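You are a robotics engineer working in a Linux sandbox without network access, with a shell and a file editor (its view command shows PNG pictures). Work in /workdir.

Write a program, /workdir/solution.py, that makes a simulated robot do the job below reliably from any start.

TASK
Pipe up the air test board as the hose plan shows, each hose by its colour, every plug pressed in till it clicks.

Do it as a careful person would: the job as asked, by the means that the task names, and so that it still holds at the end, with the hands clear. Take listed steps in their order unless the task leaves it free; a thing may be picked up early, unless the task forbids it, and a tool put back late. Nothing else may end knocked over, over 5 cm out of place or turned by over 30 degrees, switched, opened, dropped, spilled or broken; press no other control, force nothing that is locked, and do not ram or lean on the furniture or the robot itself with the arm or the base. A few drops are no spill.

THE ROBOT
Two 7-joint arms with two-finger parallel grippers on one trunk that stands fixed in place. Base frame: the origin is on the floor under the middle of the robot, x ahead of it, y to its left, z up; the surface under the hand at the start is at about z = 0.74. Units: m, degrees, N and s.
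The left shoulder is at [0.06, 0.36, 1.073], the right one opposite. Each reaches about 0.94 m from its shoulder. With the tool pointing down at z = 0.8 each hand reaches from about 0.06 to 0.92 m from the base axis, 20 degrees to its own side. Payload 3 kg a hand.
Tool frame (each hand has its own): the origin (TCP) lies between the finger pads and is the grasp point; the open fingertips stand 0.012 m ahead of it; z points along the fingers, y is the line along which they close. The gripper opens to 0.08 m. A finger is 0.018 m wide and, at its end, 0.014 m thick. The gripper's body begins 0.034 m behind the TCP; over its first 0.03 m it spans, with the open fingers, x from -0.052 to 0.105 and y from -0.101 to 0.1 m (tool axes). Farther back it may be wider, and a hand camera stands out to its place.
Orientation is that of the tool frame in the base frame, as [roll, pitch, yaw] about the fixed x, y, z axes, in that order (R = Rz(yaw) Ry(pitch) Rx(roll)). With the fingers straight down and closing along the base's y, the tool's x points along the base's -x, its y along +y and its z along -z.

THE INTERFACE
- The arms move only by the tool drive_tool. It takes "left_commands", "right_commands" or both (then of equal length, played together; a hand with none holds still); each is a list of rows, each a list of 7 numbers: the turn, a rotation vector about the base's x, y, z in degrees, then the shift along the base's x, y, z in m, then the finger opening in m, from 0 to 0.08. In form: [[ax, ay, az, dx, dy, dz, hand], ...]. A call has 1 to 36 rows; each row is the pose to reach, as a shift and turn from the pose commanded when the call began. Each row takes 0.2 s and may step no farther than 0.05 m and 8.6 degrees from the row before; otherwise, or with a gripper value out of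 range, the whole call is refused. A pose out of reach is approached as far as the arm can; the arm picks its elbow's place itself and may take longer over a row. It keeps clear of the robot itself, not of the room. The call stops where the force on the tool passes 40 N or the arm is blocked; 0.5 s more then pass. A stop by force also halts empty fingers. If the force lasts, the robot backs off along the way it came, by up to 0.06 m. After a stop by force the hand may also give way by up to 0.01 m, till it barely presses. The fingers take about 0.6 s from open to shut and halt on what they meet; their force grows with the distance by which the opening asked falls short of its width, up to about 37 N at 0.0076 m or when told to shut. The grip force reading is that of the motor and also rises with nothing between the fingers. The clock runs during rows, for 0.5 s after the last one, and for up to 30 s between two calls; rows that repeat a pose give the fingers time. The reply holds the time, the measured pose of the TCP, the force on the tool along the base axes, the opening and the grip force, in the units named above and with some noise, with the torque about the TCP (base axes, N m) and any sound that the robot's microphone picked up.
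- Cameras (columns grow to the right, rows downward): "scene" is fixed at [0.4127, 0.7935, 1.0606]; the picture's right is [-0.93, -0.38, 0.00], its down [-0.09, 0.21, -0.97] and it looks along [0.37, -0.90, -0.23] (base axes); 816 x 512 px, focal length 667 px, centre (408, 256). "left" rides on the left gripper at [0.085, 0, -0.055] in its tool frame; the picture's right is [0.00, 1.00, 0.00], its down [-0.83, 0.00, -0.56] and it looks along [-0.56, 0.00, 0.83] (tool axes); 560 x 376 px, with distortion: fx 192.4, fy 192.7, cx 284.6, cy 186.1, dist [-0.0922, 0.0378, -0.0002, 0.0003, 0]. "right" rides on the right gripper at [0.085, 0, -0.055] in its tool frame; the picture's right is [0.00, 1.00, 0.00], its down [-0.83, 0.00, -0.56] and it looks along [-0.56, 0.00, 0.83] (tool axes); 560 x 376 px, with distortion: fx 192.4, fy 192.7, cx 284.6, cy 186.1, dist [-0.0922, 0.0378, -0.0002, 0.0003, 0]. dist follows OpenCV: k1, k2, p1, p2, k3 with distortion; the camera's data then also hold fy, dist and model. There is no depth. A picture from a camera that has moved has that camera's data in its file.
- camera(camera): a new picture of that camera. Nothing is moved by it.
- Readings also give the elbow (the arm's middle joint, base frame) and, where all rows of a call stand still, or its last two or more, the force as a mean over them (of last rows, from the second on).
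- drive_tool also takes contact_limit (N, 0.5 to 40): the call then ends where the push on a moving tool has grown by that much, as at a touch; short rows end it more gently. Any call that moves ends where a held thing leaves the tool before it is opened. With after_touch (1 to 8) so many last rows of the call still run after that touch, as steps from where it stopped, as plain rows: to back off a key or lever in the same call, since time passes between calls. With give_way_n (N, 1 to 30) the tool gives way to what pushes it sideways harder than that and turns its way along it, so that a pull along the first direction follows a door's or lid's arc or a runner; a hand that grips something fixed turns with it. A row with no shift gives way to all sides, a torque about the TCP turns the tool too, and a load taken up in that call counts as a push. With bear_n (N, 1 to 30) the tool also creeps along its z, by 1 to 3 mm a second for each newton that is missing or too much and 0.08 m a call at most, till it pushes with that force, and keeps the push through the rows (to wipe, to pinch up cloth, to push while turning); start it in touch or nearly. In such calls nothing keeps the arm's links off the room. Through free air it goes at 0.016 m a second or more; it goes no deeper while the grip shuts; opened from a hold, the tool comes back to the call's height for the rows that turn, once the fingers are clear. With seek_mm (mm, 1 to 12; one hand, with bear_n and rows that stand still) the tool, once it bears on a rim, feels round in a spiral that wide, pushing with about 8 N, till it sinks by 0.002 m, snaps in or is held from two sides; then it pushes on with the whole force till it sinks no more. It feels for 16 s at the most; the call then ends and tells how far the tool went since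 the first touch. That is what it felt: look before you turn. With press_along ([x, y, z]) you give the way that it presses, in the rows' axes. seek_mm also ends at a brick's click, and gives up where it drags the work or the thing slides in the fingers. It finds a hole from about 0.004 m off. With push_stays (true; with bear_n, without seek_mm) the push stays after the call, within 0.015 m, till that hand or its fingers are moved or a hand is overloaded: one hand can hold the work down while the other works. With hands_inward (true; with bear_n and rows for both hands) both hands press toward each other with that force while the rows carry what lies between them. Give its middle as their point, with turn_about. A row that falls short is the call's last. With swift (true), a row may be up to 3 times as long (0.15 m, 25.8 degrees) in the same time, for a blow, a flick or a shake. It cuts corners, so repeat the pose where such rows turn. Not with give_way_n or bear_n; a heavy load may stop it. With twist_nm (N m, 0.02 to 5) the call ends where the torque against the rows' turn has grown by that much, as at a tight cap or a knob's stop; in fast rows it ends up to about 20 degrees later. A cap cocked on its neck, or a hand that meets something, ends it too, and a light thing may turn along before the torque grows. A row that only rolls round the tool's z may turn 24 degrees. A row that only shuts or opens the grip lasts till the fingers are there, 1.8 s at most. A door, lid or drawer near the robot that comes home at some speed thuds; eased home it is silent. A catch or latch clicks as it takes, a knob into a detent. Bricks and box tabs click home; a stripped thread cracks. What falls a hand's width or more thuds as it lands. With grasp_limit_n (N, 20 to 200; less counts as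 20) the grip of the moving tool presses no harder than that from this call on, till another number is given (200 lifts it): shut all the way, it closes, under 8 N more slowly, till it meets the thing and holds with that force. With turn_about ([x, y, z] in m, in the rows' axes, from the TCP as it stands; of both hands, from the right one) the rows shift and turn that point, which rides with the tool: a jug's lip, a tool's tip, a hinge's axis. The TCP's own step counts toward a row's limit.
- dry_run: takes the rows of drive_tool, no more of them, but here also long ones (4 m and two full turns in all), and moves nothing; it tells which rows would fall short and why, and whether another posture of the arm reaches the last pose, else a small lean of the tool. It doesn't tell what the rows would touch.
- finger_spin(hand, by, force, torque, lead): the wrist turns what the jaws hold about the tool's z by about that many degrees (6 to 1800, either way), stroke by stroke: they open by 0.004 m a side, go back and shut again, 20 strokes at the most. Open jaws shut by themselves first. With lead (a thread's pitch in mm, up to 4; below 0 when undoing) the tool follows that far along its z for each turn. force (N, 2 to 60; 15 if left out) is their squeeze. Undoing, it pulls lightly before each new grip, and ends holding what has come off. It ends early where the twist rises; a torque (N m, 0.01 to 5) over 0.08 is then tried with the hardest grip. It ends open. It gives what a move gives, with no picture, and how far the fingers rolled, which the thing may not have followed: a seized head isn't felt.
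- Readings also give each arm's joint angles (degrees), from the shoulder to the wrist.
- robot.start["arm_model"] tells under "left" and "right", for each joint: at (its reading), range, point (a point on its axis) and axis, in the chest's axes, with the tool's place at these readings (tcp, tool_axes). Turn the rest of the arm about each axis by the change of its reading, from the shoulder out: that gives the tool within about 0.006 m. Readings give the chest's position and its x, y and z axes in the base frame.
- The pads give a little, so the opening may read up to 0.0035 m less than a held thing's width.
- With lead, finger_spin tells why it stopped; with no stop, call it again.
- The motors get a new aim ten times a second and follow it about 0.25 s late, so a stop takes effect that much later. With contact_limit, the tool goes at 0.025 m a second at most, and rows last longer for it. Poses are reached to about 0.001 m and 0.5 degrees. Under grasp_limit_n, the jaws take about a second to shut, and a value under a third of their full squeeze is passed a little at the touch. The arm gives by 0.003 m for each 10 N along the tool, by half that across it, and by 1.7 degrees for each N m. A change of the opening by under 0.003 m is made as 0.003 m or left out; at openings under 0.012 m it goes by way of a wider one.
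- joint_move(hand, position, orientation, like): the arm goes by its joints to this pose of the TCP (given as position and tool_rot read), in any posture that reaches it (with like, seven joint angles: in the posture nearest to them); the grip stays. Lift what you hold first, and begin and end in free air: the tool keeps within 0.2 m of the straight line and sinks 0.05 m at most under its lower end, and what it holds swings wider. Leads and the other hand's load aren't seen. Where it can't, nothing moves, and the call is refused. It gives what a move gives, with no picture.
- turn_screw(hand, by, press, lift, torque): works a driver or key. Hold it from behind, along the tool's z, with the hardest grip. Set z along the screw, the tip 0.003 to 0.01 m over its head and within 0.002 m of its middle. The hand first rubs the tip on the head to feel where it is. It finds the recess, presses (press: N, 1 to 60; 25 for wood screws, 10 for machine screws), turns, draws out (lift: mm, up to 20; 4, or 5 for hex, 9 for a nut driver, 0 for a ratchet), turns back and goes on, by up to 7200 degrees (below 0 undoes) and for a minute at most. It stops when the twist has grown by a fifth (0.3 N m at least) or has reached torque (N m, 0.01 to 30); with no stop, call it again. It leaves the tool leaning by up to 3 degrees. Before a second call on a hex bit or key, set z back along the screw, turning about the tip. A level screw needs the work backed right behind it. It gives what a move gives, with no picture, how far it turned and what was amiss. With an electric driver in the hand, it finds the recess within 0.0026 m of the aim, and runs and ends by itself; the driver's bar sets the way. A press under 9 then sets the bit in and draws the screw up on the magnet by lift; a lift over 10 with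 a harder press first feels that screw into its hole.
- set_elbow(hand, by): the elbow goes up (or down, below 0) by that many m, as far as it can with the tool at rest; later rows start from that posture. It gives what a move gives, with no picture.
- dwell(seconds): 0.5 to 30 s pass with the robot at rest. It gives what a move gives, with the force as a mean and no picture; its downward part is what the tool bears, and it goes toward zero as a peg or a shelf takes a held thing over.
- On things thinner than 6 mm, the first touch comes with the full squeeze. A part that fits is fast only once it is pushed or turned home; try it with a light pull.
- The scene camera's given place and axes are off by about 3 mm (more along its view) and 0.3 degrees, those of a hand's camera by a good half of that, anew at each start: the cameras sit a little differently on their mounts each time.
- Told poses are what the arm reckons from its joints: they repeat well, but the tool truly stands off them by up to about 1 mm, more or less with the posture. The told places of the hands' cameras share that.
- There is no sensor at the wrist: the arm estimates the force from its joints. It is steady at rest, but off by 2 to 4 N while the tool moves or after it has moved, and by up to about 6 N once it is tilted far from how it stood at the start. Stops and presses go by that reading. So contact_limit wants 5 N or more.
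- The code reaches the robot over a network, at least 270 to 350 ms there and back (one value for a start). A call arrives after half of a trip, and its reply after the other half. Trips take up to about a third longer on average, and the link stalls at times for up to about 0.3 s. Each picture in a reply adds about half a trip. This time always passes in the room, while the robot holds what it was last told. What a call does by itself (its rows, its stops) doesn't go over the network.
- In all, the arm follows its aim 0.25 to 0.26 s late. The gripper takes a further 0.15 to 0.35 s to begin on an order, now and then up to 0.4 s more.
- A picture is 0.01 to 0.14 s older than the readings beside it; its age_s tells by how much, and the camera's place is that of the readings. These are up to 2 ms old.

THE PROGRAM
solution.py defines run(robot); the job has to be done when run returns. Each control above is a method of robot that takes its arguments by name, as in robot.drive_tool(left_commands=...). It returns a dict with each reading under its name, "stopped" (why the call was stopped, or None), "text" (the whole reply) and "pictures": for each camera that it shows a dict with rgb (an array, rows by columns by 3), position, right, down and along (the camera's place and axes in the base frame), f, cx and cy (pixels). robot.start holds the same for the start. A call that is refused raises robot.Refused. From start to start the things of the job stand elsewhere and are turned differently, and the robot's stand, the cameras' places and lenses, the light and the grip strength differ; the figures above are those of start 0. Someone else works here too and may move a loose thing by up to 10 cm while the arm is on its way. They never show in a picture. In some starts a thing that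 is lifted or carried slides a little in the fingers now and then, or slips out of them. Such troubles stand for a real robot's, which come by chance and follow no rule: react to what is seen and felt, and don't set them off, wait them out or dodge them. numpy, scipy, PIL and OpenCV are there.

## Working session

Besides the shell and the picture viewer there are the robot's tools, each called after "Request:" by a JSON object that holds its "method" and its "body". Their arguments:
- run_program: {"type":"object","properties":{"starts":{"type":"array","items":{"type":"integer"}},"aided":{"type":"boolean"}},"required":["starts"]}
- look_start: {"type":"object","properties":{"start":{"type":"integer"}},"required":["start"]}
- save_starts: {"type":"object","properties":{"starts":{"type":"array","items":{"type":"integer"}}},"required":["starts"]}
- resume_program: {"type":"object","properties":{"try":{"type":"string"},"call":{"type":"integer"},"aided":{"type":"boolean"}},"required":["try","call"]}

Start 0 reads:
time_s: 0.0
left_position: [0.5571, 0.2227, 1.0114]
left_tool_rot: [180.0, 0.0, 180.0]
left_contact_force: [0.0, 0.0, 0.0]
left_moment: [0.0, 0.0, 0.0]
left_grip_width: 0.08
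left_grip_force: 0.1
left_joint angles: [10.6, -1.4, 4.8, 129.6, 0.1, 51.8, 15.4]
left_elbow: [0.132, 0.34, 1.3911]
right_position: [0.6136, -0.2196, 1.0571]
right_tool_rot: [-179.9, 0.0, 180.0]
right_contact_force: [0.0, 0.0, 0.0]
right_moment: [0.0, 0.0, 0.0]
right_grip_width: 0.08
right_grip_force: 0.0
right_joint angles: [9.1, 4.7, 5.3, 114.8, -0.6, 60.5, 14.6]
right_elbow: [0.1652, -0.335, 1.381]
chest position: [-0.0, -0.0001, 1.073]
chest axes: [[1.0, 0.0, 0.0], [0.0, 1.0, 0.0], [0.0, 0.0, 1.0]]
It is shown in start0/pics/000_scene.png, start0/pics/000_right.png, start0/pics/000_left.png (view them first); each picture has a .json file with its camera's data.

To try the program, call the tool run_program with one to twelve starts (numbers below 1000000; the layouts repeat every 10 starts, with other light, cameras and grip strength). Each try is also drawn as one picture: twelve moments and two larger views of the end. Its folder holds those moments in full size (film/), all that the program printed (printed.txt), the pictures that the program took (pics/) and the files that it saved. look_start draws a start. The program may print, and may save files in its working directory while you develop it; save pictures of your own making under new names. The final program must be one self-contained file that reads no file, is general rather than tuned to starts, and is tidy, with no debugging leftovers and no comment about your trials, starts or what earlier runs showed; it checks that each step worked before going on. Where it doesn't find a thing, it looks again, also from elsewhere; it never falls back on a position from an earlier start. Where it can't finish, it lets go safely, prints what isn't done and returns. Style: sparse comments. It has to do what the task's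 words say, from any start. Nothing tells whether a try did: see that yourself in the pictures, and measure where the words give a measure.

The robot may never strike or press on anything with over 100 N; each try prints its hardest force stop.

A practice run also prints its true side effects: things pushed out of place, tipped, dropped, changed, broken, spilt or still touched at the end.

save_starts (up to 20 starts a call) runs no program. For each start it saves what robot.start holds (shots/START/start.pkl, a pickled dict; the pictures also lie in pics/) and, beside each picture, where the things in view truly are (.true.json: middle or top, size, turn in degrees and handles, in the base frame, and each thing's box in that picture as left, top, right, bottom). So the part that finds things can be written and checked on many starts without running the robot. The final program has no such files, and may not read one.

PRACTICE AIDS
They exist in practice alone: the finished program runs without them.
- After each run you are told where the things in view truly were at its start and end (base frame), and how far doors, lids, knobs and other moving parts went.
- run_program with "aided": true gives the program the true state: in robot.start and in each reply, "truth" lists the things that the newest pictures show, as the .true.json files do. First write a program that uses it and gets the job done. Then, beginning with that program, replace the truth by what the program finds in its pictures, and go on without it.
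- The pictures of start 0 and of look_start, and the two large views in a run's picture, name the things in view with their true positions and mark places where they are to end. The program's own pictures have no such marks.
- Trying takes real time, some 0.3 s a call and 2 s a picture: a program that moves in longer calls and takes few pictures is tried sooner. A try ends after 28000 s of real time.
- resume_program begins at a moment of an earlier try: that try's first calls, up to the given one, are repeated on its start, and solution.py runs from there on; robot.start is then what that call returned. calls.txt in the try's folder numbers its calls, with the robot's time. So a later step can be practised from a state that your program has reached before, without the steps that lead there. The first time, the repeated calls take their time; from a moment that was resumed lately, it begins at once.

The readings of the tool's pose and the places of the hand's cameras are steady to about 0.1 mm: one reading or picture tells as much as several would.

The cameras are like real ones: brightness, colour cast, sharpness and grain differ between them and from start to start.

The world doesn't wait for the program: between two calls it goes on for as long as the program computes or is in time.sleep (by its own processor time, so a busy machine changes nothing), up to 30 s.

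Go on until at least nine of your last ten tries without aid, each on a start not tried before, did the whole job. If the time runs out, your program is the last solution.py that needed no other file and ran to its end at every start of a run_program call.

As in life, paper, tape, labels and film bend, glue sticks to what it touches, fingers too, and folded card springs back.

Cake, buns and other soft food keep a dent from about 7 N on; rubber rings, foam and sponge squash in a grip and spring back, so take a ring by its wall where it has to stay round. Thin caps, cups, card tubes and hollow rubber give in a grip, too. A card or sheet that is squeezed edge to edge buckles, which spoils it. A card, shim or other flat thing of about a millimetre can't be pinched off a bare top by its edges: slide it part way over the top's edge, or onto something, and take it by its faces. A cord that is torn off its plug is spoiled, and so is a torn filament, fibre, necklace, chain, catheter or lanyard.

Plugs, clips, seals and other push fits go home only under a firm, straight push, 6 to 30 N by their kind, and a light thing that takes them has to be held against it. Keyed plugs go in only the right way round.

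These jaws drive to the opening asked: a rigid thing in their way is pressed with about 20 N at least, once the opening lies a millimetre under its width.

```bash
cd /workdir; ls -laR . | head -50; for f in start0/pics/*.json; do echo $f; cat $f; echo; done; nproc; free -g; python3 -c "import cv2,scipy,numpy,sys;print(cv2.__version__,scipy.__version__,numpy.__version__,sys.version)"
```

```text
.:
total 16
drwxr-xr-x  4 agent agent 4096 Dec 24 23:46 .
drwxr-xr-x 22 root  root  4096 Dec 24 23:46 ..
drwxr-xr-x  2 agent agent 4096 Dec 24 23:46 pics
drwxr-xr-x  3 agent agent 4096 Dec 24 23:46 start0

./pics:
total 8
drwxr-xr-x 2 agent agent 4096 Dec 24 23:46 .
drwxr-xr-x 4 agent agent 4096 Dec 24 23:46 ..

./start0:
total 12
drwxr-xr-x 3 agent agent 4096 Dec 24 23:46 .
drwxr-xr-x 4 agent agent 4096 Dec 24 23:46 ..
drwxr-xr-x 2 agent agent 4096 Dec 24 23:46 pics

./start0/pics:
total 1228
drwxr-xr-x 2 agent agent   4096 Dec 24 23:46 .
drwxr-xr-x 3 agent agent   4096 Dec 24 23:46 ..
-rw-r--r-- 1 agent agent    272 Jan  1  1970 000_left.json
-rw-r--r-- 1 agent agent 278591 Jan  1  1970 000_left.png
-rw-r--r-- 1 agent agent    277 Jan  1  1970 000_right.json
-rw-r--r-- 1 agent agent 281663 Jan  1  1970 000_right.png
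-rw-r--r-- 1 agent agent    197 Jan  1  1970 000_scene.json
-rw-r--r-- 1 agent agent 669854 Jan  1  1970 000_scene.png
start0/pics/000_left.json
{"position": [0.4715, 0.2224, 1.066], "right": [-0.0011, 1.0, -0.0004], "down": [0.8272, 0.0011, 0.562], "along": [0.562, 0.0003, -0.8272], "f": 192.4, "cx": 284.6, "cy": 186.1, "fy": 192.7, "dist": [-0.0922, 0.0378, -0.0002, 0.0003, 0], "model": "radial", "age_s": 0.044}
start0/pics/000_right.json
{"position": [0.5276, -0.2192, 1.1117], "right": [-0.0007, 1.0, -0.0014], "down": [0.8273, 0.0013, 0.5618], "along": [0.5618, -0.0008, -0.8273], "f": 192.4, "cx": 284.6, "cy": 186.1, "fy": 192.7, "dist": [-0.0922, 0.0378, -0.0002, 0.0003, 0], "model": "radial", "age_s": 0.026}
start0/pics/000_scene.json
{"position": [0.4127, 0.7935, 1.0606], "right": [-0.9264, -0.3766, 0.0], "down": [-0.0874, 0.215, -0.9727], "along": [0.3663, -0.9011, -0.2321], "f": 666.7, "cx": 408.0, "cy": 256.0, "age_s": 0.06}
2
               total        used        free      shared  buff/cache   available
Mem:               3           0           3           0           0           3
Swap:              0           0           0
4.12.0 1.16.1 2.3.5 3.13.15 (main, Aug  5 2026, 12:25:43) [GCC 15.3.0]
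```

View /workdir/start0/pics/000_scene.png

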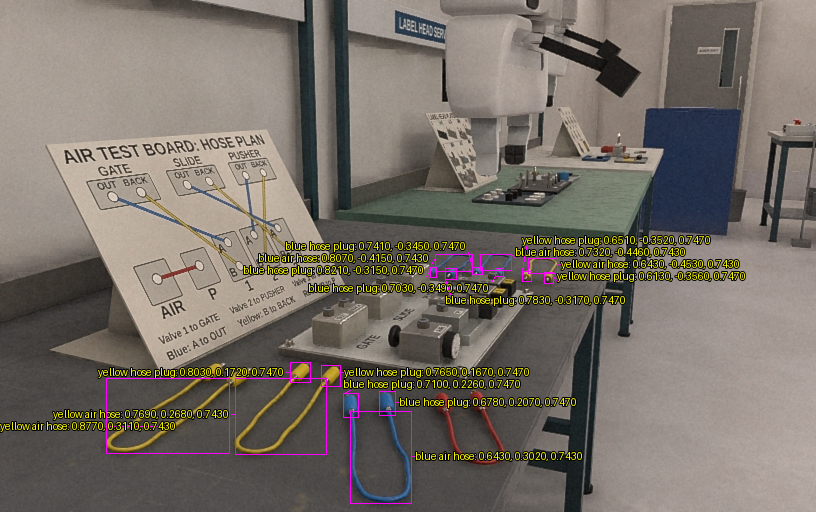

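View /workdir/start0/pics/000_right.png

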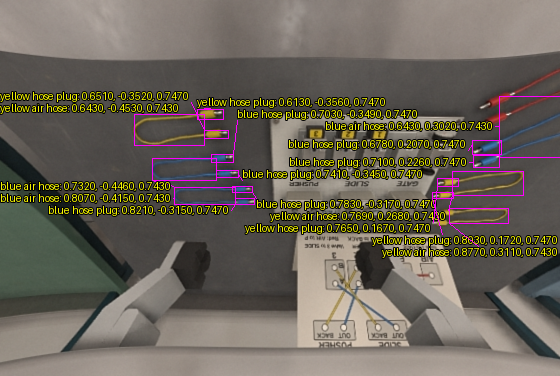

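View /workdir/start0/pics/000_left.png

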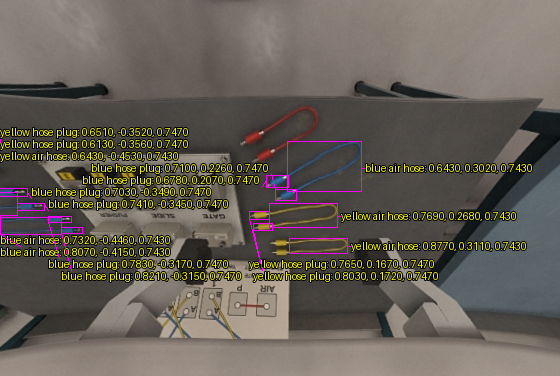

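Request:
{"method": "save_starts", "body": {"starts": [0,1,2,3,4,5,6,7,8,9]}}

```text
shots/0: start.pkl, pics/000_scene.true.json, pics/000_right.true.json, pics/000_left.true.json
shots/1: start.pkl, pics/000_scene.true.json, pics/000_right.true.json, pics/000_left.true.json
shots/2: start.pkl, pics/000_scene.true.json, pics/000_right.true.json, pics/000_left.true.json
shots/3: start.pkl, pics/000_scene.true.json, pics/000_right.true.json, pics/000_left.true.json
shots/4: start.pkl, pics/000_scene.true.json, pics/000_right.true.json, pics/000_left.true.json
shots/5: start.pkl, pics/000_scene.true.json, pics/000_right.true.json, pics/000_left.true.json
shots/6: start.pkl, pics/000_scene.true.json, pics/000_right.true.json, pics/000_left.true.json
shots/7: start.pkl, pics/000_scene.true.json, pics/000_right.true.json, pics/000_left.true.json
shots/8: start.pkl, pics/000_scene.true.json, pics/000_right.true.json, pics/000_left.true.json
shots/9: start.pkl, pics/000_scene.true.json, pics/000_right.true.json, pics/000_left.true.json
```

```bash
cd /workdir; ls -R shots/0; cat shots/0/pics/000_scene.true.json; echo; cat shots/0/pics/000_right.true.json; python3 -c "
import pickle
s=pickle.load(open('shots/0/start.pkl','rb'))
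for k,v in s.items():
    if k!='pictures': print(k,':',v)
for k,v in s['pictures'].items(): print(k,{a:(b if a!='rgb' else b.shape) for a,b in v.items()})
"
```

```text
shots/0:
pics
start.pkl

shots/0/pics:
000_left.json
000_left.png
000_left.true.json
000_right.json
000_right.png
000_right.true.json
000_scene.json
000_scene.png
000_scene.true.json
{"time_s": 0.0, "things": [{"name": "blue air hose", "centre": [0.643, 0.302, 0.743], "corners": [[0.627, 0.361, 0.742], [0.599, 0.349, 0.742], [0.667, 0.225, 0.747], [0.699, 0.245, 0.747]], "top_z": 0.747, "box": [350, 411, 411, 503]}, {"name": "blue hose plug", "centre": [0.678, 0.207, 0.747], "size": [0.014, 0.014, 0.047], "yaw": 31.0, "tilt": 90, "foot_top_z": [0.74, 0.754], "box": [379, 391, 395, 415]}, {"name": "blue hose plug", "centre": [0.71, 0.226, 0.747], "size": [0.014, 0.014, 0.047], "yaw": -150.0, "tilt": 90, "foot_top_z": [0.74, 0.754], "box": [343, 393, 358, 417]}, {"name": "blue air hose", "centre": [0.732, -0.446, 0.743], "corners": [[0.743, -0.366, 0.747], [0.705, -0.37, 0.747], [0.728, -0.514, 0.742], [0.753, -0.513, 0.742]], "top_z": 0.747, "box": [480, 254, 511, 270]}, {"name": "blue hose plug", "centre": [0.703, -0.349, 0.747], "size": [0.014, 0.014, 0.047], "yaw": 6.0, "tilt": 90, "foot_top_z": [0.74, 0.754], "box": [495, 268, 503, 276]}, {"name": "blue hose plug", "centre": [0.741, -0.345, 0.747], "size": [0.014, 0.014, 0.047], "yaw": -175.0, "tilt": 90, "foot_top_z": [0.74, 0.754], "box": [472, 267, 482, 274]}, {"name": "blue air hose", "centre": [0.807, -0.415, 0.743], "corners": [[0.822, -0.336, 0.747], [0.784, -0.338, 0.747], [0.799, -0.483, 0.742], [0.824, -0.484, 0.742]], "top_z": 0.747, "box": [435, 254, 472, 271]}, {"name": "blue hose plug", "centre": [0.783, -0.317, 0.747], "size": [0.014,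 0.014, 0.047], "yaw": 3.0, "tilt": 90, "foot_top_z": [0.74, 0.754], "box": [445, 268, 456, 279]}, {"name": "blue hose plug", "centre": [0.821, -0.315, 0.747], "size": [0.014, 0.014, 0.047], "yaw": -178.0, "tilt": 90, "foot_top_z": [0.74, 0.754], "box": [430, 267, 436, 277]}, {"name": "yellow air hose", "centre": [0.643, -0.453, 0.743], "corners": [[0.654, -0.374, 0.747], [0.616, -0.378, 0.747], [0.637, -0.516, 0.742], [0.664, -0.515, 0.742]], "top_z": 0.747, "box": [528, 258, 557, 273]}, {"name": "yellow hose plug", "centre": [0.613, -0.356, 0.747], "size": [0.014, 0.014, 0.047], "yaw": -179.0, "tilt": 90, "foot_top_z": [0.74, 0.754], "box": [544, 272, 553, 283]}, {"name": "yellow hose plug", "centre": [0.651, -0.352, 0.747], "size": [0.014, 0.014, 0.047], "yaw": -176.0, "tilt": 90, "foot_top_z": [0.74, 0.754], "box": [522, 271, 531, 281]}, {"name": "yellow air hose", "centre": [0.769, 0.268, 0.743], "corners": [[0.771, 0.336, 0.742], [0.743, 0.331, 0.742], [0.762, 0.188, 0.747], [0.799, 0.193, 0.747]], "top_z": 0.747, "box": [235, 378, 326, 454]}, {"name": "yellow hose plug", "centre": [0.765, 0.167, 0.747], "size": [0.014, 0.014, 0.047], "yaw": 10.0, "tilt": 90, "foot_top_z": [0.74, 0.754], "box": [321, 365, 340, 386]}, {"name": "yellow hose plug", "centre": [0.803, 0.172, 0.747], "size": [0.014, 0.014, 0.047], "yaw": -173.0, "tilt": 90, "foot_top_z": [0.74, 0.754], "box": [290, 362, 310, 382]}, {"name": "yellow air hose", "centre": [0.877, 0.311, 0.743], "corners": [[0.888, 0.378, 0.742], [0.859, 0.376, 0.742], [0.86, 0.232, 0.747], [0.898, 0.233, 0.747]], "top_z": 0.747, "box": [106, 378, 229, 453]}]}
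{"time_s": 0.0, "things": [{"name": "blue air hose", "centre": [0.643, 0.302, 0.743], "corners": [[0.627, 0.361, 0.742], [0.599, 0.349, 0.742], [0.667, 0.225, 0.747], [0.699, 0.245, 0.747]], "top_z": 0.747, "box": [499, 96, 627, 157]}, {"name": "blue hose plug", "centre": [0.678, 0.207, 0.747], "size": [0.014, 0.014, 0.047], "yaw": 31.0, "tilt": 90, "foot_top_z": [0.74, 0.754], "box": [472, 140, 501, 154]}, {"name": "blue hose plug", "centre": [0.71, 0.226, 0.747], "size": [0.014, 0.014, 0.047], "yaw": -150.0, "tilt": 90, "foot_top_z": [0.74, 0.754], "box": [473, 155, 499, 167]}, {"name": "blue air hose", "centre": [0.732, -0.446, 0.743], "corners": [[0.743, -0.366, 0.747], [0.705, -0.37, 0.747], [0.728, -0.514, 0.742], [0.753, -0.513, 0.742]], "top_z": 0.747, "box": [152, 158, 216, 180]}, {"name": "blue hose plug", "centre": [0.703, -0.349, 0.747], "size": [0.014, 0.014, 0.047], "yaw": 6.0, "tilt": 90, "foot_top_z": [0.74, 0.754], "box": [211, 154, 233, 162]}, {"name": "blue hose plug", "centre": [0.741, -0.345, 0.747], "size": [0.014, 0.014, 0.047], "yaw": -175.0, "tilt": 90, "foot_top_z": [0.74, 0.754], "box": [216, 170, 238, 177]}, {"name": "blue air hose", "centre": [0.807, -0.415, 0.743], "corners": [[0.822, -0.336, 0.747], [0.784, -0.338, 0.747], [0.799, -0.483, 0.742], [0.824, -0.484, 0.742]], "top_z": 0.747, "box": [174, 187, 235, 204]}, {"name": "blue hose plug", "centre": [0.783, -0.317, 0.747], "size": [0.014, 0.014, 0.047], "yaw": 3.0, "tilt": 90, "foot_top_z": [0.74, 0.754], "box": [232, 186, 252, 192]}, {"name": "blue hose plug", "centre": [0.821, -0.315, 0.747], "size": [0.014, 0.014, 0.047], "yaw": -178.0, "tilt": 90, "foot_top_z": [0.74, 0.754], "box": [235, 198, 254, 204]}, {"name": "yellow air hose", "centre": [0.643, -0.453, 0.743], "corners": [[0.654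, -0.374, 0.747], [0.616, -0.378, 0.747], [0.637, -0.516, 0.742], [0.664, -0.515, 0.742]], "top_z": 0.747, "box": [134, 114, 204, 145]}, {"name": "yellow hose plug", "centre": [0.613, -0.356, 0.747], "size": [0.014, 0.014, 0.047], "yaw": -179.0, "tilt": 90, "foot_top_z": [0.74, 0.754], "box": [197, 109, 223, 119]}, {"name": "yellow hose plug", "centre": [0.651, -0.352, 0.747], "size": [0.014, 0.014, 0.047], "yaw": -176.0, "tilt": 90, "foot_top_z": [0.74, 0.754], "box": [204, 130, 228, 138]}, {"name": "yellow air hose", "centre": [0.769, 0.268, 0.743], "corners": [[0.771, 0.336, 0.742], [0.743, 0.331, 0.742], [0.762, 0.188, 0.747], [0.799, 0.193, 0.747]], "top_z": 0.747, "box": [452, 171, 523, 195]}, {"name": "yellow hose plug", "centre": [0.765, 0.167, 0.747], "size": [0.014, 0.014, 0.047], "yaw": 10.0, "tilt": 90, "foot_top_z": [0.74, 0.754], "box": [437, 178, 458, 186]}, {"name": "yellow hose plug", "centre": [0.803, 0.172, 0.747], "size": [0.014, 0.014, 0.047], "yaw": -173.0, "tilt": 90, "foot_top_z": [0.74, 0.754], "box": [432, 192, 453, 198]}, {"name": "yellow air hose", "centre": [0.877, 0.311, 0.743], "corners": [[0.888, 0.378, 0.742], [0.859, 0.376, 0.742], [0.86, 0.232, 0.747], [0.898, 0.233, 0.747]], "top_z": 0.747, "box": [449, 208, 508, 223]}]}stopped : None
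text : time_s: 0.0
left_position: [0.5571, 0.2227, 1.0114]
left_tool_rot: [180.0, 0.0, 180.0]
left_contact_force: [0.0, 0.0, 0.0]
left_moment: [0.0, 0.0, 0.0]
left_grip_width: 0.08
left_grip_force: 0.1
left_joint angles: [10.6, -1.4, 4.8, 129.6, 0.1, 51.8, 15.4]
left_elbow: [0.132, 0.34, 1.3911]
right_position: [0.6136, -0.2196, 1.0571]
right_tool_rot: [-179.9, 0.0, 180.0]
right_contact_force: [0.0, 0.0, 0.0]
right_moment: [0.0, 0.0, 0.0]
right_grip_width: 0.08
right_grip_force: 0.0
right_joint angles: [9.1, 4.7, 5.3, 114.8, -0.6, 60.5, 14.6]
right_elbow: [0.1652, -0.335, 1.381]
chest position: [-0.0, -0.0001, 1.073]
chest axes: [[1.0, 0.0, 0.0], [0.0, 1.0, 0.0], [0.0, 0.0, 1.0]]
time_s : 0.0
left_position : [0.5571, 0.2227, 1.0114]
left_tool_rot : [180.0, 0.0, 180.0]
left_contact_force : [0.0, 0.0, 0.0]
left_moment : [0.0, 0.0, 0.0]
left_grip_width : 0.08
left_grip_force : 0.1
left_joint angles : [10.6, -1.4, 4.8, 129.6, 0.1, 51.8, 15.4]
left_elbow : [0.132, 0.34, 1.3911]
right_position : [0.6136, -0.2196, 1.0571]
right_tool_rot : [-179.9, 0.0, 180.0]
right_contact_force : [0.0, 0.0, 0.0]
right_moment : [0.0, 0.0, 0.0]
right_grip_width : 0.08
right_grip_force : 0.0
right_joint angles : [9.1, 4.7, 5.3, 114.8, -0.6, 60.5, 14.6]
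right_elbow : [0.1652, -0.335, 1.381]
chest position : [-0.0, -0.0001, 1.073]
chest axes : [[1.0, 0.0, 0.0], [0.0, 1.0, 0.0], [0.0, 0.0, 1.0]]
arm_model : {'left': {'at': [10.63, -1.41, 4.78, 129.56, 0.12, 51.82, 15.38], 'range': [[-164.0, 164.0], [-99.0, 99.0], [-164.0, 164.0], [6.0, 174.0], [-164.0, 164.0], [-33.0, 179.0], [-209.0, 119.0]], 'point': [[0.06, 0.36, 0.0], [0.06, 0.36, 0.0], [0.0524, 0.3614, 0.3159], [0.1319, 0.3395, 0.3179], [0.4722, 0.246, 0.1456], [0.4722, 0.246, 0.1456], [0.5571, 0.2228, 0.0386]], 'axis': [[0.0, 0.0, -1.0], [0.1845, 0.9828, 0.0], [0.0242, -0.0045, -0.9997], [0.2658, 0.964, 0.0021], [-0.7584, 0.2078, 0.6178], [0.2645, 0.9644, 0.0003], [-0.0005, -0.0002, 1.0]], 'slides': [False, False, False, False, False, False, False], 'tcp': [0.5572, 0.2228, -0.0614], 'tool_axes': [[-1.0, -0.0008, -0.0005], [-0.0008, 1.0, 0.0002], [0.0005, 0.0002, -1.0]]}, 'right': {'at': [9.1, 4.69, 5.26, 114.79, -0.56, 60.52, 14.61], 'range': [[-164.0, 164.0], [-99.0, 99.0], [-164.0, 164.0], [6.0, 174.0], [-164.0, 164.0], [-33.0, 179.0], [-209.0, 119.0]], 'point': [[0.06, -0.36, 0.0], [0.06, -0.36, 0.0], [0.0855, -0.3559, 0.3149], [0.1652, -0.3355, 0.3082], [0.5282, -0.2417, 0.1912], [0.5282, -0.2417, 0.1912], [0.6134, -0.2196, 0.0842]], 'axis': [[0.0, 0.0, 1.0], [-0.1582, 0.9874, 0.0], [0.0808, 0.0129, 0.9966], [-0.2478, 0.9688, 0.0075], [0.8426, 0.2193, -0.4919], [-0.2525, 0.9676, -0.001], [0.0005, -0.0009, -1.0]], 'slides': [False, False, False, False, False, False, False], 'tcp': [0.6134, -0.2197, -0.0158], 'tool_axes': [[-1.0, -0.0003, -0.0005], [-0.0003, 1.0, -0.0009], [0.0005, -0.0009, -1.0]]}}
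scene {'position': array([0.4127, 0.7935, 1.0606]), 'right': array([-0.9264, -0.3766,  0.    ]), 'down': array([-0.0874,  0.215 , -0.9727]), 'along': array([ 0.3663, -0.9011, -0.2321]), 'f': 666.7, 'cx': 408.0, 'cy': 256.0, 'age_s': 0.06, 'rgb': (512, 816, 3)}
right {'position': array([ 0.5276, -0.2192,  1.1117]), 'right': array([-7.0e-04,  1.0e+00, -1.4e-03]), 'down': array([0.8273, 0.0013, 0.5618]), 'along': array([ 5.618e-01, -8.000e-04, -8.273e-01]), 'f': 192.4, 'cx': 284.6, 'cy': 186.1, 'fy': 192.7, 'dist': array([-0.0922,  0.0378, -0.0002,  0.0003,  0.    ]), 'model': 'radial', 'age_s': 0.026, 'rgb': (376, 560, 3)}
left {'position': array([0.4715, 0.2224, 1.066 ]), 'right': array([-1.1e-03,  1.0e+00, -4.0e-04]), 'down': array([0.8272, 0.0011, 0.562 ]), 'along': array([ 5.620e-01,  3.000e-04, -8.272e-01]), 'f': 192.4, 'cx': 284.6, 'cy': 186.1, 'fy': 192.7, 'dist': array([-0.0922,  0.0378, -0.0002,  0.0003,  0.    ]), 'model': 'radial', 'age_s': 0.044, 'rgb': (376, 560, 3)}
```

View /workdir/shots/0/pics/000_scene.png

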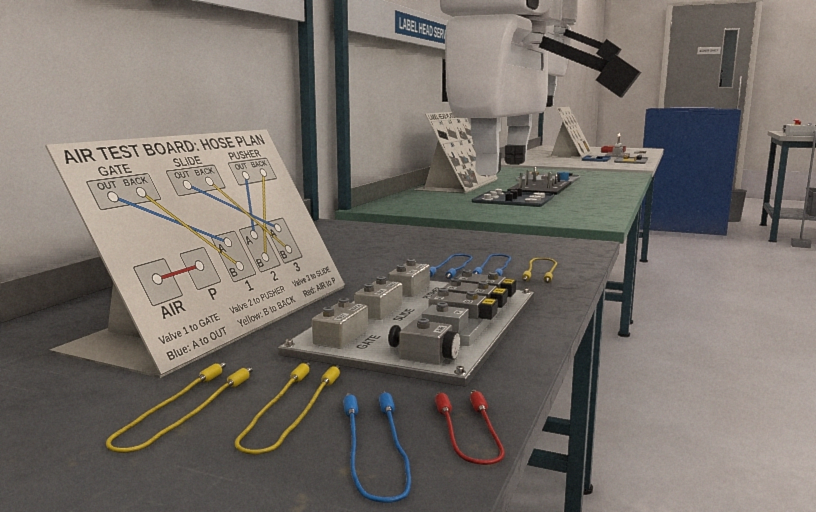

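```bash
cd /workdir; mkdir -p v; python3 -c "
import cv2,numpy as np
for a,ids in enumerate([(1,2,3,4),(5,6,7,8)]):
    ims=[cv2.imread(f'shots/{i}/pics/000_scene.png') for i in ids]
    cv2.imwrite(f'v/scenes{a}.png',np.vstack([np.hstack(ims[:2]),np.hstack(ims[2:])]))
"
for i in 0 1 2 3 4 5 6 7 8 9; do cat shots/$i/pics/000_scene.json; echo; done
python3 -c "
import pickle
for i in range(10):
    s=pickle.load(open(f'shots/{i}/start.pkl','rb'))
    print(i,s['left_position'],s['left_tool_rot'],s['right_position'],s['right_tool_rot'],s['chest position'], s['pictures']['left']['f'],s['pictures']['right']['f'],s['pictures']['left']['dist'],s['pictures']['left']['rgb'].shape)
"
```

```text
{"position": [0.4127, 0.7935, 1.0606], "right": [-0.9264, -0.3766, 0.0], "down": [-0.0874, 0.215, -0.9727], "along": [0.3663, -0.9011, -0.2321], "f": 666.7, "cx": 408.0, "cy": 256.0, "age_s": 0.06}
{"position": [0.5908, 0.8387, 1.099], "right": [-0.9949, -0.101, 0.0], "down": [-0.0282, 0.2783, -0.9601], "along": [0.0969, -0.9552, -0.2798], "f": 649.2, "cx": 408.0, "cy": 256.0, "age_s": 0.117}
{"position": [0.3124, -0.82, 1.221], "right": [0.8828, -0.4698, 0.0], "down": [-0.1951, -0.3667, -0.9097], "along": [0.4274, 0.803, -0.4154], "f": 635.4, "cx": 408.0, "cy": 256.0, "age_s": 0.064}
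{"position": [0.0462, -0.5939, 1.2792], "right": [0.6592, -0.7519, 0.0], "down": [-0.3538, -0.3102, -0.8824], "along": [0.6635, 0.5817, -0.4705], "f": 702.6, "cx": 408.0, "cy": 256.0, "age_s": 0.081}
{"position": [0.3203, 0.715, 1.2318], "right": [-0.8784, -0.478, 0.0], "down": [-0.2351, 0.4321, -0.8706], "along": [0.4161, -0.7647, -0.492], "f": 658.9, "cx": 408.0, "cy": 256.0, "age_s": 0.027}
{"position": [0.3484, 0.7288, 1.1496], "right": [-0.9093, -0.4161, 0.0], "down": [-0.1669, 0.3648, -0.916], "along": [0.3812, -0.8329, -0.4012], "f": 703.4, "cx": 408.0, "cy": 256.0, "age_s": 0.04}
{"position": [0.2868, 0.7922, 1.0832], "right": [-0.8826, -0.4701, 0.0], "down": [-0.1323, 0.2484, -0.9596], "along": [0.4511, -0.8469, -0.2814], "f": 703.4, "cx": 408.0, "cy": 256.0, "age_s": 0.027}
{"position": [0.2905, 0.7937, 1.2004], "right": [-0.8642, -0.5032, 0.0], "down": [-0.2179, 0.3742, -0.9014], "along": [0.4536, -0.7789, -0.433], "f": 703.4, "cx": 408.0, "cy": 256.0, "age_s": 0.047}
{"position": [0.4788, -0.9141, 1.2844], "right": [0.96, -0.2801, 0.0], "down": [-0.1424, -0.488, -0.8611], "along": [0.2412, 0.8267, -0.5084], "f": 600.0, "cx": 408.0, "cy": 256.0, "age_s": 0.099}
{"position": [0.1469, -0.7078, 1.2433], "right": [0.776, -0.6308, 0.0], "down": [-0.2809, -0.3456, -0.8954], "along": [0.5648, 0.6948, -0.4454], "f": 671.4, "cx": 408.0, "cy": 256.0, "age_s": 0.079}
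0 [0.5571, 0.2227, 1.0114] [180.0, 0.0, 180.0] [0.6136, -0.2196, 1.0571] [-179.9, 0.0, 180.0] [-0.0, -0.0001, 1.073] 192.4 192.4 [-0.0922  0.0378 -0.0002  0.0003  0.    ] (376, 560, 3)
1 [0.4813, 0.2651, 1.0026] [-180.0, 0.0, -180.0] [0.4984, -0.1289, 1.0683] [-180.0, 0.1, 180.0] [-0.0002, -0.0001, 1.0731] 192.4 192.4 [-0.0922  0.0378 -0.0002  0.0003  0.    ] (376, 560, 3)
2 [0.5228, 0.304, 1.0443] [-180.0, -0.1, -180.0] [0.5112, -0.1537, 1.0188] [-180.0, 0.0, -180.0] [-0.0001, -0.0001, 1.0731] 192.4 192.4 [-0.0922  0.0378 -0.0002  0.0003  0.    ] (376, 560, 3)
3 [0.5442, 0.2453, 1.0047] [-180.0, 0.0, 179.9] [0.4789, -0.2185, 1.1017] [-180.0, 0.0, -179.9] [0.0001, -0.0, 1.0729] 192.4 192.4 [-0.0922  0.0378 -0.0002  0.0003  0.    ] (376, 560, 3)
4 [0.6123, 0.3067, 1.0874] [-179.9, 0.1, 180.0] [0.622, -0.189, 1.0138] [179.9, 0.1, 179.9] [0.0001, -0.0001, 1.073] 192.4 192.4 [-0.0922  0.0378 -0.0002  0.0003  0.    ] (376, 560, 3)
5 [0.5032, 0.2877, 1.0264] [180.0, 0.0, -180.0] [0.4808, -0.2101, 1.0571] [-180.0, -0.1, -180.0] [-0.0001, -0.0001, 1.0729] 192.4 192.4 [-0.0922  0.0378 -0.0002  0.0003  0.    ] (376, 560, 3)
6 [0.5403, 0.3702, 1.0489] [180.0, 0.0, 179.9] [0.5829, -0.1434, 1.0416] [180.0, 0.0, 180.0] [-0.0001, 0.0001, 1.0729] 192.4 192.4 [-0.0922  0.0378 -0.0002  0.0003  0.    ] (376, 560, 3)
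7 [0.515, 0.3049, 1.0259] [180.0, 0.1, -180.0] [0.5526, -0.1288, 1.0161] [-180.0, -0.1, -180.0] [-0.0, -0.0001, 1.0732] 192.4 192.4 [-0.0922  0.0378 -0.0002  0.0003  0.    ] (376, 560, 3)
8 [0.5286, 0.25, 1.0831] [-180.0, 0.0, 179.9] [0.6522, -0.2238, 1.0167] [180.0, 0.0, 180.0] [-0.0002, -0.0001, 1.0731] 192.4 192.4 [-0.0922  0.0378 -0.0002  0.0003  0.    ] (376, 560, 3)
9 [0.4875, 0.2287, 1.0304] [179.9, 0.0, 180.0] [0.6155, -0.2819, 1.0005] [180.0, -0.1, 180.0] [-0.0, 0.0, 1.073] 192.4 192.4 [-0.0922  0.0378 -0.0002  0.0003  0.    ] (376, 560, 3)
```

View /workdir/v/scenes0.png

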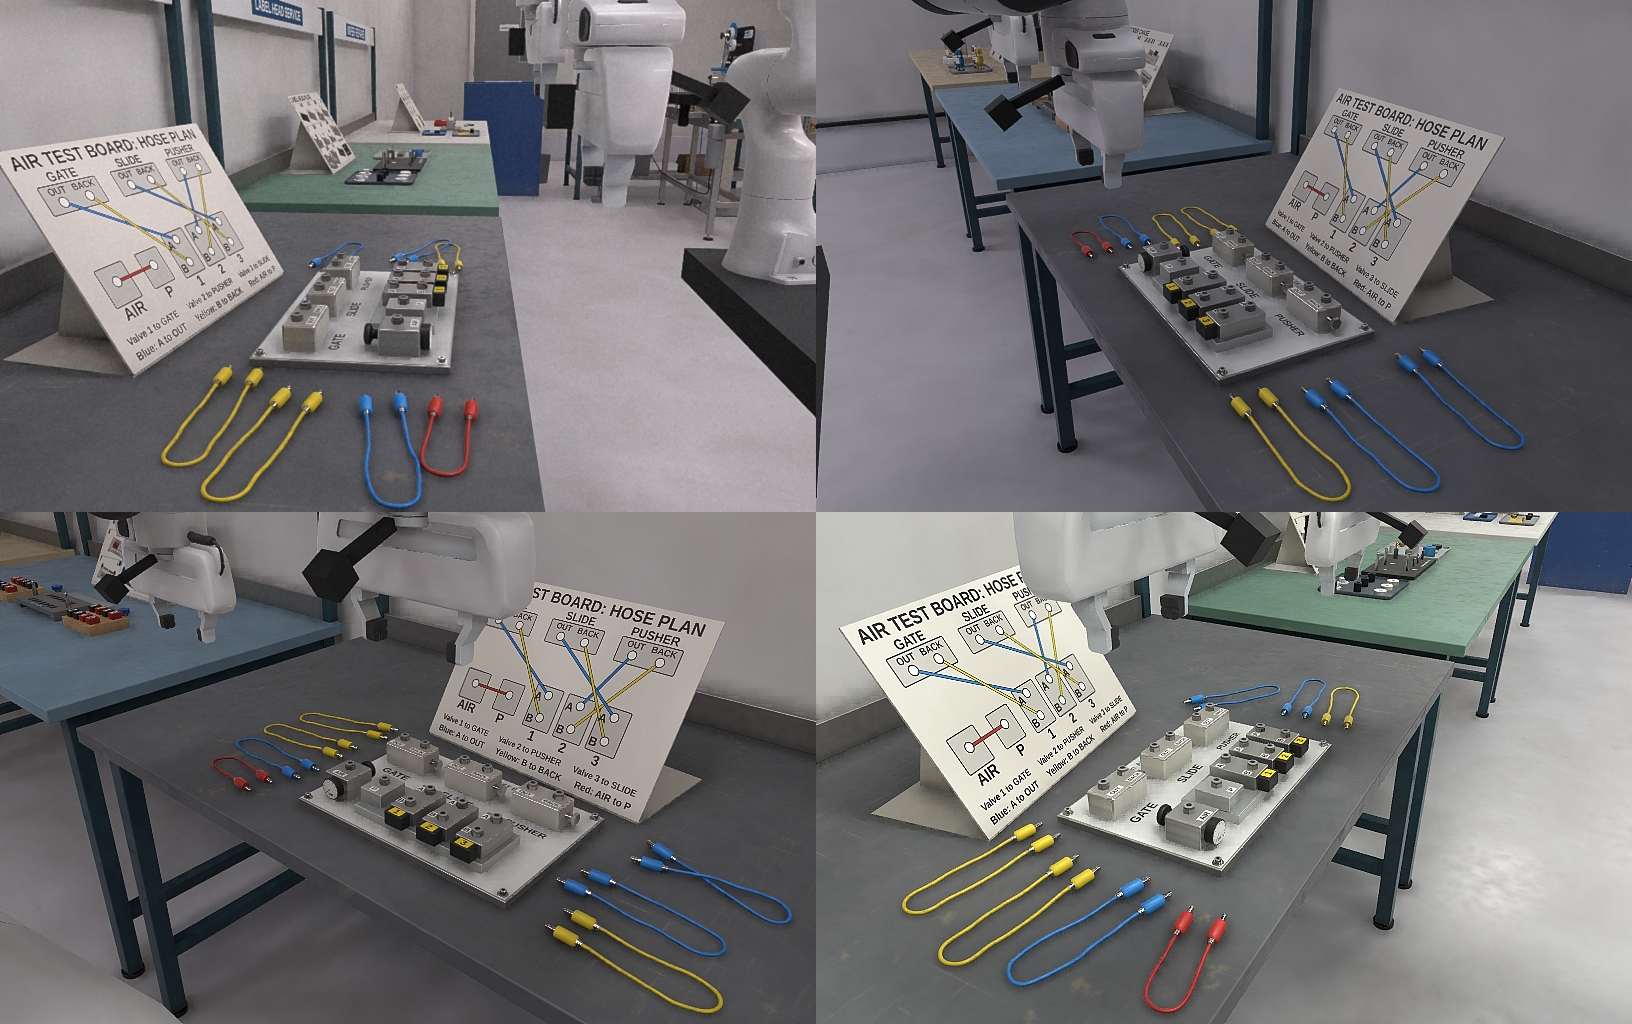

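View /workdir/v/scenes1.png

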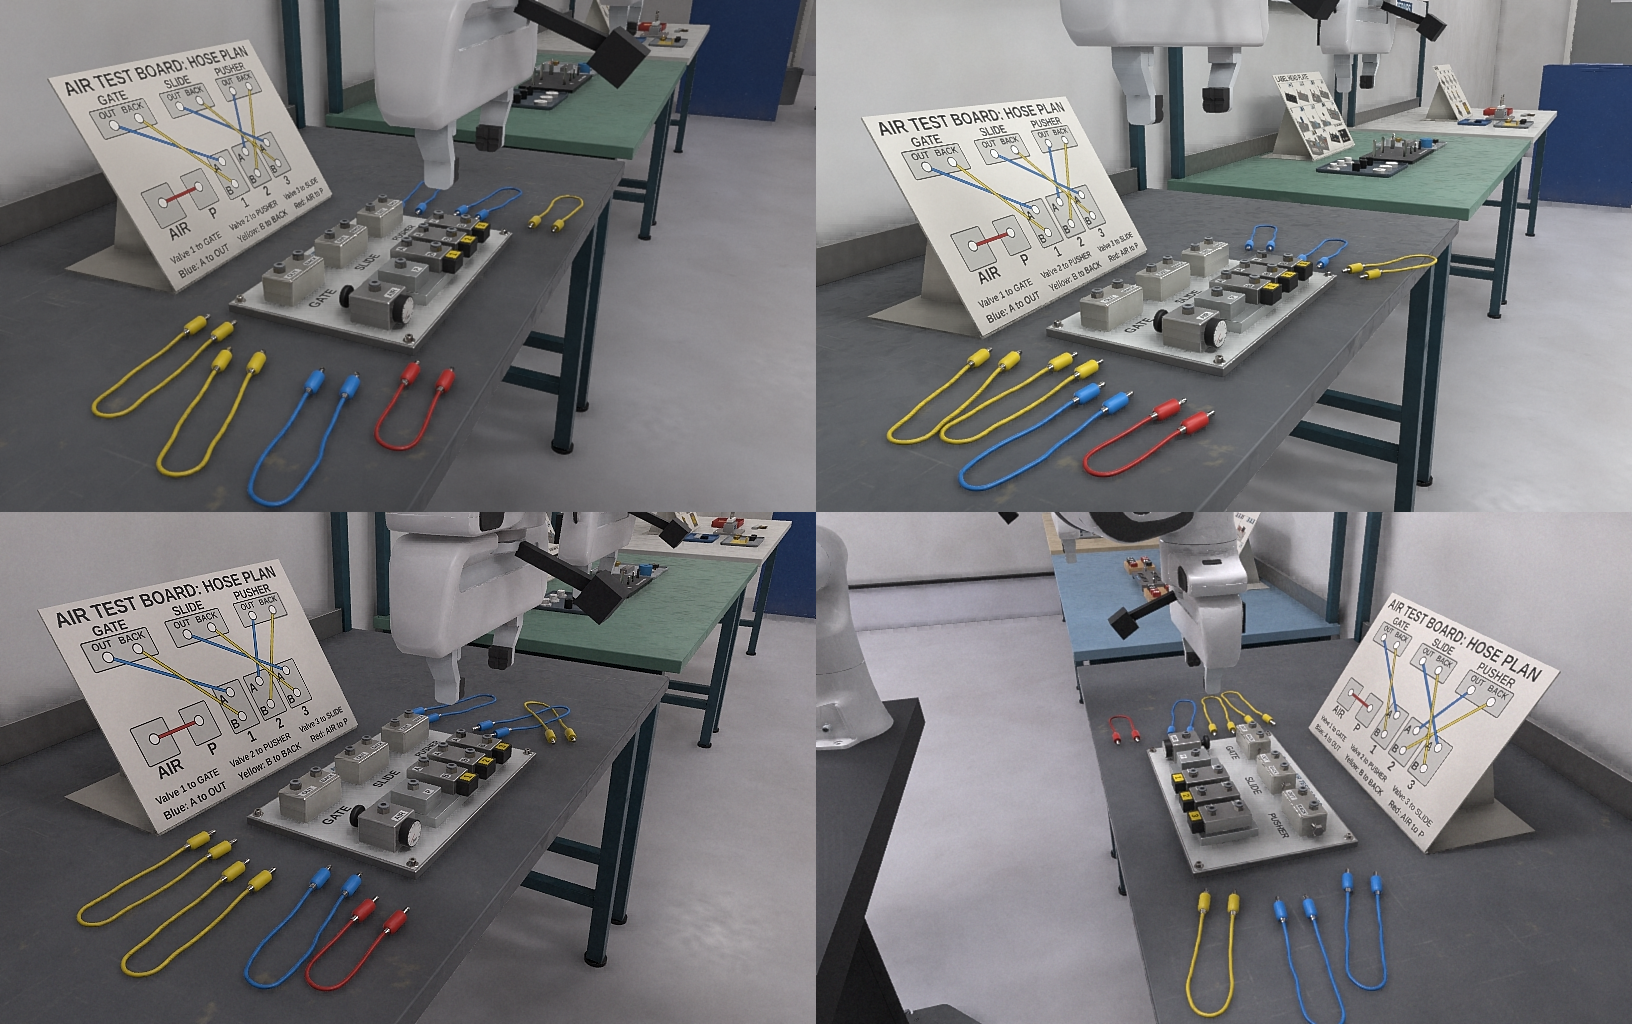

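```bash
cd /workdir; python3 -c "
import json
for i in range(10):
    seen={}
    for c in ['scene','left','right']:
        for t in json.load(open(f'shots/{i}/pics/000_{c}.true.json'))['things']:
            seen[(t['name'],tuple(t.get('centre',t.get('top',[]))))]=t
    print('--',i)
    for k,t in seen.items():
        if 'air hose' in k[0]: continue
        print(k, t.get('yaw'), t.get('tilt'),t.get('size'))
"

```

```text
-- 0
('blue hose plug', (0.678, 0.207, 0.747)) 31.0 90 [0.014, 0.014, 0.047]
('blue hose plug', (0.71, 0.226, 0.747)) -150.0 90 [0.014, 0.014, 0.047]
('blue hose plug', (0.703, -0.349, 0.747)) 6.0 90 [0.014, 0.014, 0.047]
('blue hose plug', (0.741, -0.345, 0.747)) -175.0 90 [0.014, 0.014, 0.047]
('blue hose plug', (0.783, -0.317, 0.747)) 3.0 90 [0.014, 0.014, 0.047]
('blue hose plug', (0.821, -0.315, 0.747)) -178.0 90 [0.014, 0.014, 0.047]
('yellow hose plug', (0.613, -0.356, 0.747)) -179.0 90 [0.014, 0.014, 0.047]
('yellow hose plug', (0.651, -0.352, 0.747)) -176.0 90 [0.014, 0.014, 0.047]
('yellow hose plug', (0.765, 0.167, 0.747)) 10.0 90 [0.014, 0.014, 0.047]
('yellow hose plug', (0.803, 0.172, 0.747)) -173.0 90 [0.014, 0.014, 0.047]
-- 1
('blue hose plug', (0.666, 0.208, 0.747)) 13.0 90 [0.014, 0.014, 0.047]
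('blue hose plug', (0.703, 0.216, 0.747)) -168.0 90 [0.014, 0.014, 0.047]
('blue hose plug', (0.709, -0.334, 0.747)) 154.0 90 [0.014, 0.014, 0.047]
('blue hose plug', (0.737, -0.345, 0.747)) 154.0 90 [0.014, 0.014, 0.047]
('blue hose plug', (0.848, -0.291, 0.747)) -10.0 90 [0.014, 0.014, 0.047]
('blue hose plug', (0.885, -0.298, 0.747)) 169.0 90 [0.014, 0.014, 0.047]
('yellow hose plug', (0.618, -0.304, 0.747)) 5.0 90 [0.014, 0.014, 0.047]
('yellow hose plug', (0.65, -0.309, 0.747)) 6.0 90 [0.014, 0.014, 0.047]
('yellow hose plug', (0.761, 0.215, 0.747)) -7.0 90 [0.014, 0.014, 0.047]
('yellow hose plug', (0.798, 0.209, 0.747)) 169.0 90 [0.014, 0.014, 0.047]
-- 2
('blue hose plug', (0.666, 0.219, 0.747)) 0.0 90 [0.014, 0.014, 0.047]
('blue hose plug', (0.704, 0.219, 0.747)) 179.0 90 [0.014, 0.014, 0.047]
('blue hose plug', (0.702, -0.325, 0.747)) 1.0 90 [0.014, 0.014, 0.047]
('blue hose plug', (0.74, -0.325, 0.747)) -180.0 90 [0.014, 0.014, 0.047]
('blue hose plug', (0.853, -0.322, 0.747)) -7.0 90 [0.014, 0.014, 0.047]
('blue hose plug', (0.89, -0.327, 0.747)) 172.0 90 [0.014, 0.014, 0.047]
('yellow hose plug', (0.616, -0.296, 0.747)) 175.0 90 [0.014, 0.014, 0.047]
('yellow hose plug', (0.654, -0.296, 0.747)) 178.0 90 [0.014, 0.014, 0.047]
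('yellow hose plug', (0.746, 0.174, 0.747)) -6.0 90 [0.014, 0.014, 0.047]
('yellow hose plug', (0.783, 0.168, 0.747)) 171.0 90 [0.014, 0.014, 0.047]
-- 3
('blue hose plug', (0.664, 0.198, 0.747)) -4.0 90 [0.014, 0.014, 0.047]
('blue hose plug', (0.702, 0.196, 0.747)) 175.0 90 [0.014, 0.014, 0.047]
('blue hose plug', (0.701, -0.287, 0.747)) 3.0 90 [0.014, 0.014, 0.047]
('blue hose plug', (0.739, -0.3, 0.747)) -176.0 90 [0.014, 0.014, 0.047]
('blue hose plug', (0.809, -0.336, 0.747)) -168.0 90 [0.014, 0.014, 0.047]
('blue hose plug', (0.846, -0.336, 0.748)) -177.0 93 [0.014, 0.014, 0.047]
('yellow hose plug', (0.616, -0.323, 0.747)) 173.0 90 [0.014, 0.014, 0.047]
('yellow hose plug', (0.654, -0.324, 0.747)) 176.0 90 [0.014, 0.014, 0.047]
('yellow hose plug', (0.757, 0.202, 0.747)) 7.0 90 [0.014, 0.014, 0.047]
('yellow hose plug', (0.795, 0.205, 0.747)) -176.0 90 [0.014, 0.014, 0.047]
-- 4
('blue hose plug', (0.656, 0.254, 0.747)) -16.0 90 [0.014, 0.014, 0.047]
('blue hose plug', (0.692, 0.243, 0.747)) 163.0 90 [0.014, 0.014, 0.047]
('blue hose plug', (0.7, -0.297, 0.747)) 10.0 90 [0.014, 0.014, 0.047]
('blue hose plug', (0.738, -0.291, 0.747)) -172.0 90 [0.014, 0.014, 0.047]
('blue hose plug', (0.872, -0.233, 0.747)) -31.0 90 [0.014, 0.014, 0.047]
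('blue hose plug', (0.905, -0.253, 0.747)) 148.0 90 [0.014, 0.014, 0.047]
('yellow hose plug', (0.622, -0.293, 0.747)) -172.0 90 [0.014, 0.014, 0.047]
('yellow hose plug', (0.659, -0.284, 0.747)) -170.0 90 [0.014, 0.014, 0.047]
('yellow hose plug', (0.752, 0.257, 0.747)) -7.0 90 [0.014, 0.014, 0.047]
('yellow hose plug', (0.79, 0.25, 0.747)) 169.0 90 [0.014, 0.014, 0.047]
-- 5
('blue hose plug', (0.646, 0.211, 0.747)) 11.0 90 [0.014, 0.014, 0.047]
('blue hose plug', (0.683, 0.219, 0.747)) -170.0 90 [0.014, 0.014, 0.047]
('blue hose plug', (0.687, -0.305, 0.747)) -8.0 90 [0.014, 0.014, 0.047]
('blue hose plug', (0.725, -0.311, 0.747)) 171.0 90 [0.014, 0.014, 0.047]
('blue hose plug', (0.79, -0.293, 0.747)) 9.0 90 [0.014, 0.014, 0.047]
('blue hose plug', (0.828, -0.287, 0.747)) -172.0 90 [0.014, 0.014, 0.047]
('yellow hose plug', (0.562, -0.31, 0.747)) 172.0 90 [0.014, 0.014, 0.047]
('yellow hose plug', (0.6, -0.312, 0.747)) 175.0 90 [0.014, 0.014, 0.047]
('yellow hose plug', (0.758, 0.214, 0.747)) 19.0 90 [0.014, 0.014, 0.047]
('yellow hose plug', (0.794, 0.225, 0.747)) -164.0 90 [0.014, 0.014, 0.047]
-- 6
('blue hose plug', (0.677, 0.283, 0.747)) -4.0 90 [0.014, 0.014, 0.047]
('blue hose plug', (0.714, 0.28, 0.747)) 175.0 90 [0.014, 0.014, 0.047]
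('blue hose plug', (0.662, -0.257, 0.747)) 4.0 90 [0.014, 0.014, 0.047]
('blue hose plug', (0.7, -0.255, 0.747)) -177.0 90 [0.014, 0.014, 0.047]
('blue hose plug', (0.779, -0.312, 0.747)) 21.0 90 [0.014, 0.014, 0.047]
('blue hose plug', (0.815, -0.299, 0.747)) -160.0 90 [0.014, 0.014, 0.047]
('yellow hose plug', (0.574, -0.234, 0.747)) -28.0 90 [0.014, 0.014, 0.047]
('yellow hose plug', (0.608, -0.251, 0.747)) -27.0 90 [0.014, 0.014, 0.047]
('yellow hose plug', (0.751, 0.235, 0.747)) -1.0 90 [0.014, 0.014, 0.047]
('yellow hose plug', (0.789, 0.233, 0.747)) 176.0 90 [0.014, 0.014, 0.047]
-- 7
('blue hose plug', (0.667, 0.274, 0.747)) 10.0 90 [0.014, 0.014, 0.047]
('blue hose plug', (0.705, 0.281, 0.747)) -171.0 90 [0.014, 0.014, 0.047]
('blue hose plug', (0.699, -0.197, 0.747)) 153.0 90 [0.014, 0.014, 0.047]
('blue hose plug', (0.735, -0.211, 0.747)) 155.0 90 [0.014, 0.014, 0.047]
('blue hose plug', (0.828, -0.195, 0.747)) -20.0 90 [0.014, 0.014, 0.047]
('blue hose plug', (0.864, -0.208, 0.747)) 159.0 90 [0.014, 0.014, 0.047]
('yellow hose plug', (0.595, -0.245, 0.747)) 32.0 90 [0.014, 0.014, 0.047]
('yellow hose plug', (0.621, -0.223, 0.747)) 18.0 88 [0.014, 0.014, 0.047]
('yellow hose plug', (0.759, 0.317, 0.747)) 4.0 90 [0.014, 0.014, 0.047]
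('yellow hose plug', (0.797, 0.318, 0.747)) -179.0 90 [0.014, 0.014, 0.047]
-- 8
('blue hose plug', (0.677, 0.14, 0.747)) 161.0 90 [0.014, 0.014, 0.047]
('blue hose plug', (0.712, 0.128, 0.747)) 162.0 90 [0.014, 0.014, 0.047]
('blue hose plug', (0.705, -0.391, 0.747)) -10.0 90 [0.014, 0.014, 0.047]
('blue hose plug', (0.743, -0.398, 0.747)) 169.0 90 [0.014, 0.014, 0.047]
('blue hose plug', (0.812, -0.365, 0.747)) -25.0 90 [0.014, 0.014, 0.047]
('blue hose plug', (0.847, -0.381, 0.747)) 154.0 90 [0.014, 0.014, 0.047]
('yellow hose plug', (0.617, -0.348, 0.747)) 154.0 90 [0.014, 0.014, 0.047]
('yellow hose plug', (0.653, -0.361, 0.747)) 157.0 90 [0.014, 0.014, 0.047]
('yellow hose plug', (0.76, 0.126, 0.747)) -5.0 90 [0.014, 0.014, 0.047]
('yellow hose plug', (0.798, 0.123, 0.747)) 173.0 90 [0.014, 0.014, 0.047]
-- 9
('blue hose plug', (0.672, 0.168, 0.747)) 8.0 90 [0.014, 0.014, 0.047]
('blue hose plug', (0.71, 0.174, 0.747)) -173.0 90 [0.014, 0.014, 0.047]
('blue hose plug', (0.675, -0.342, 0.747)) -14.0 90 [0.014, 0.014, 0.047]
('blue hose plug', (0.712, -0.351, 0.747)) 165.0 90 [0.014, 0.014, 0.047]
('blue hose plug', (0.776, -0.326, 0.747)) 25.0 90 [0.014, 0.014, 0.047]
('blue hose plug', (0.811, -0.31, 0.747)) -157.0 90 [0.014, 0.014, 0.047]
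('yellow hose plug', (0.56, -0.294, 0.747)) -173.0 90 [0.014, 0.014, 0.047]
('yellow hose plug', (0.597, -0.286, 0.747)) -171.0 90 [0.014, 0.014, 0.047]
('yellow hose plug', (0.757, 0.225, 0.747)) -176.0 90 [0.014, 0.014, 0.047]
('yellow hose plug', (0.776, 0.226, 0.747)) 180.0 90 [0.014, 0.014, 0.047]
```

Request:
{"method": "look_start", "body": {"start": 9}}

```text
time_s: 0.0
left_position: [0.4875, 0.2287, 1.0304]
left_tool_rot: [179.9, 0.0, 180.0]
left_contact_force: [0.0, 0.0, 0.0]
left_moment: [0.0, 0.0, 0.0]
left_grip_width: 0.0802
left_grip_force: 0.0
left_joint angles: [8.5, -14.5, 8.4, 140.9, 2.5, 53.6, 15.1]
left_elbow: [0.058, 0.348, 1.3989]
right_position: [0.6155, -0.2819, 1.0005]
right_tool_rot: [180.0, -0.1, 180.0]
right_contact_force: [0.0, 0.0, 0.0]
right_moment: [0.0, 0.0, 0.0]
right_grip_width: 0.0802
right_grip_force: 0.2
right_joint angles: [5.7, 6.7, 2.4, 120.9, -0.4, 52.4, 8.3]
right_elbow: [0.178, -0.345, 1.3769]
chest position: [-0.0, 0.0, 1.073]
chest axes: [[1.0, 0.0, 0.0], [0.0, 1.0, 0.0], [0.0, 0.0, 1.0]]
pictures: runs/002_start9/pics/000_scene.png, runs/002_start9/pics/000_right.png, runs/002_start9/pics/000_left.png
```

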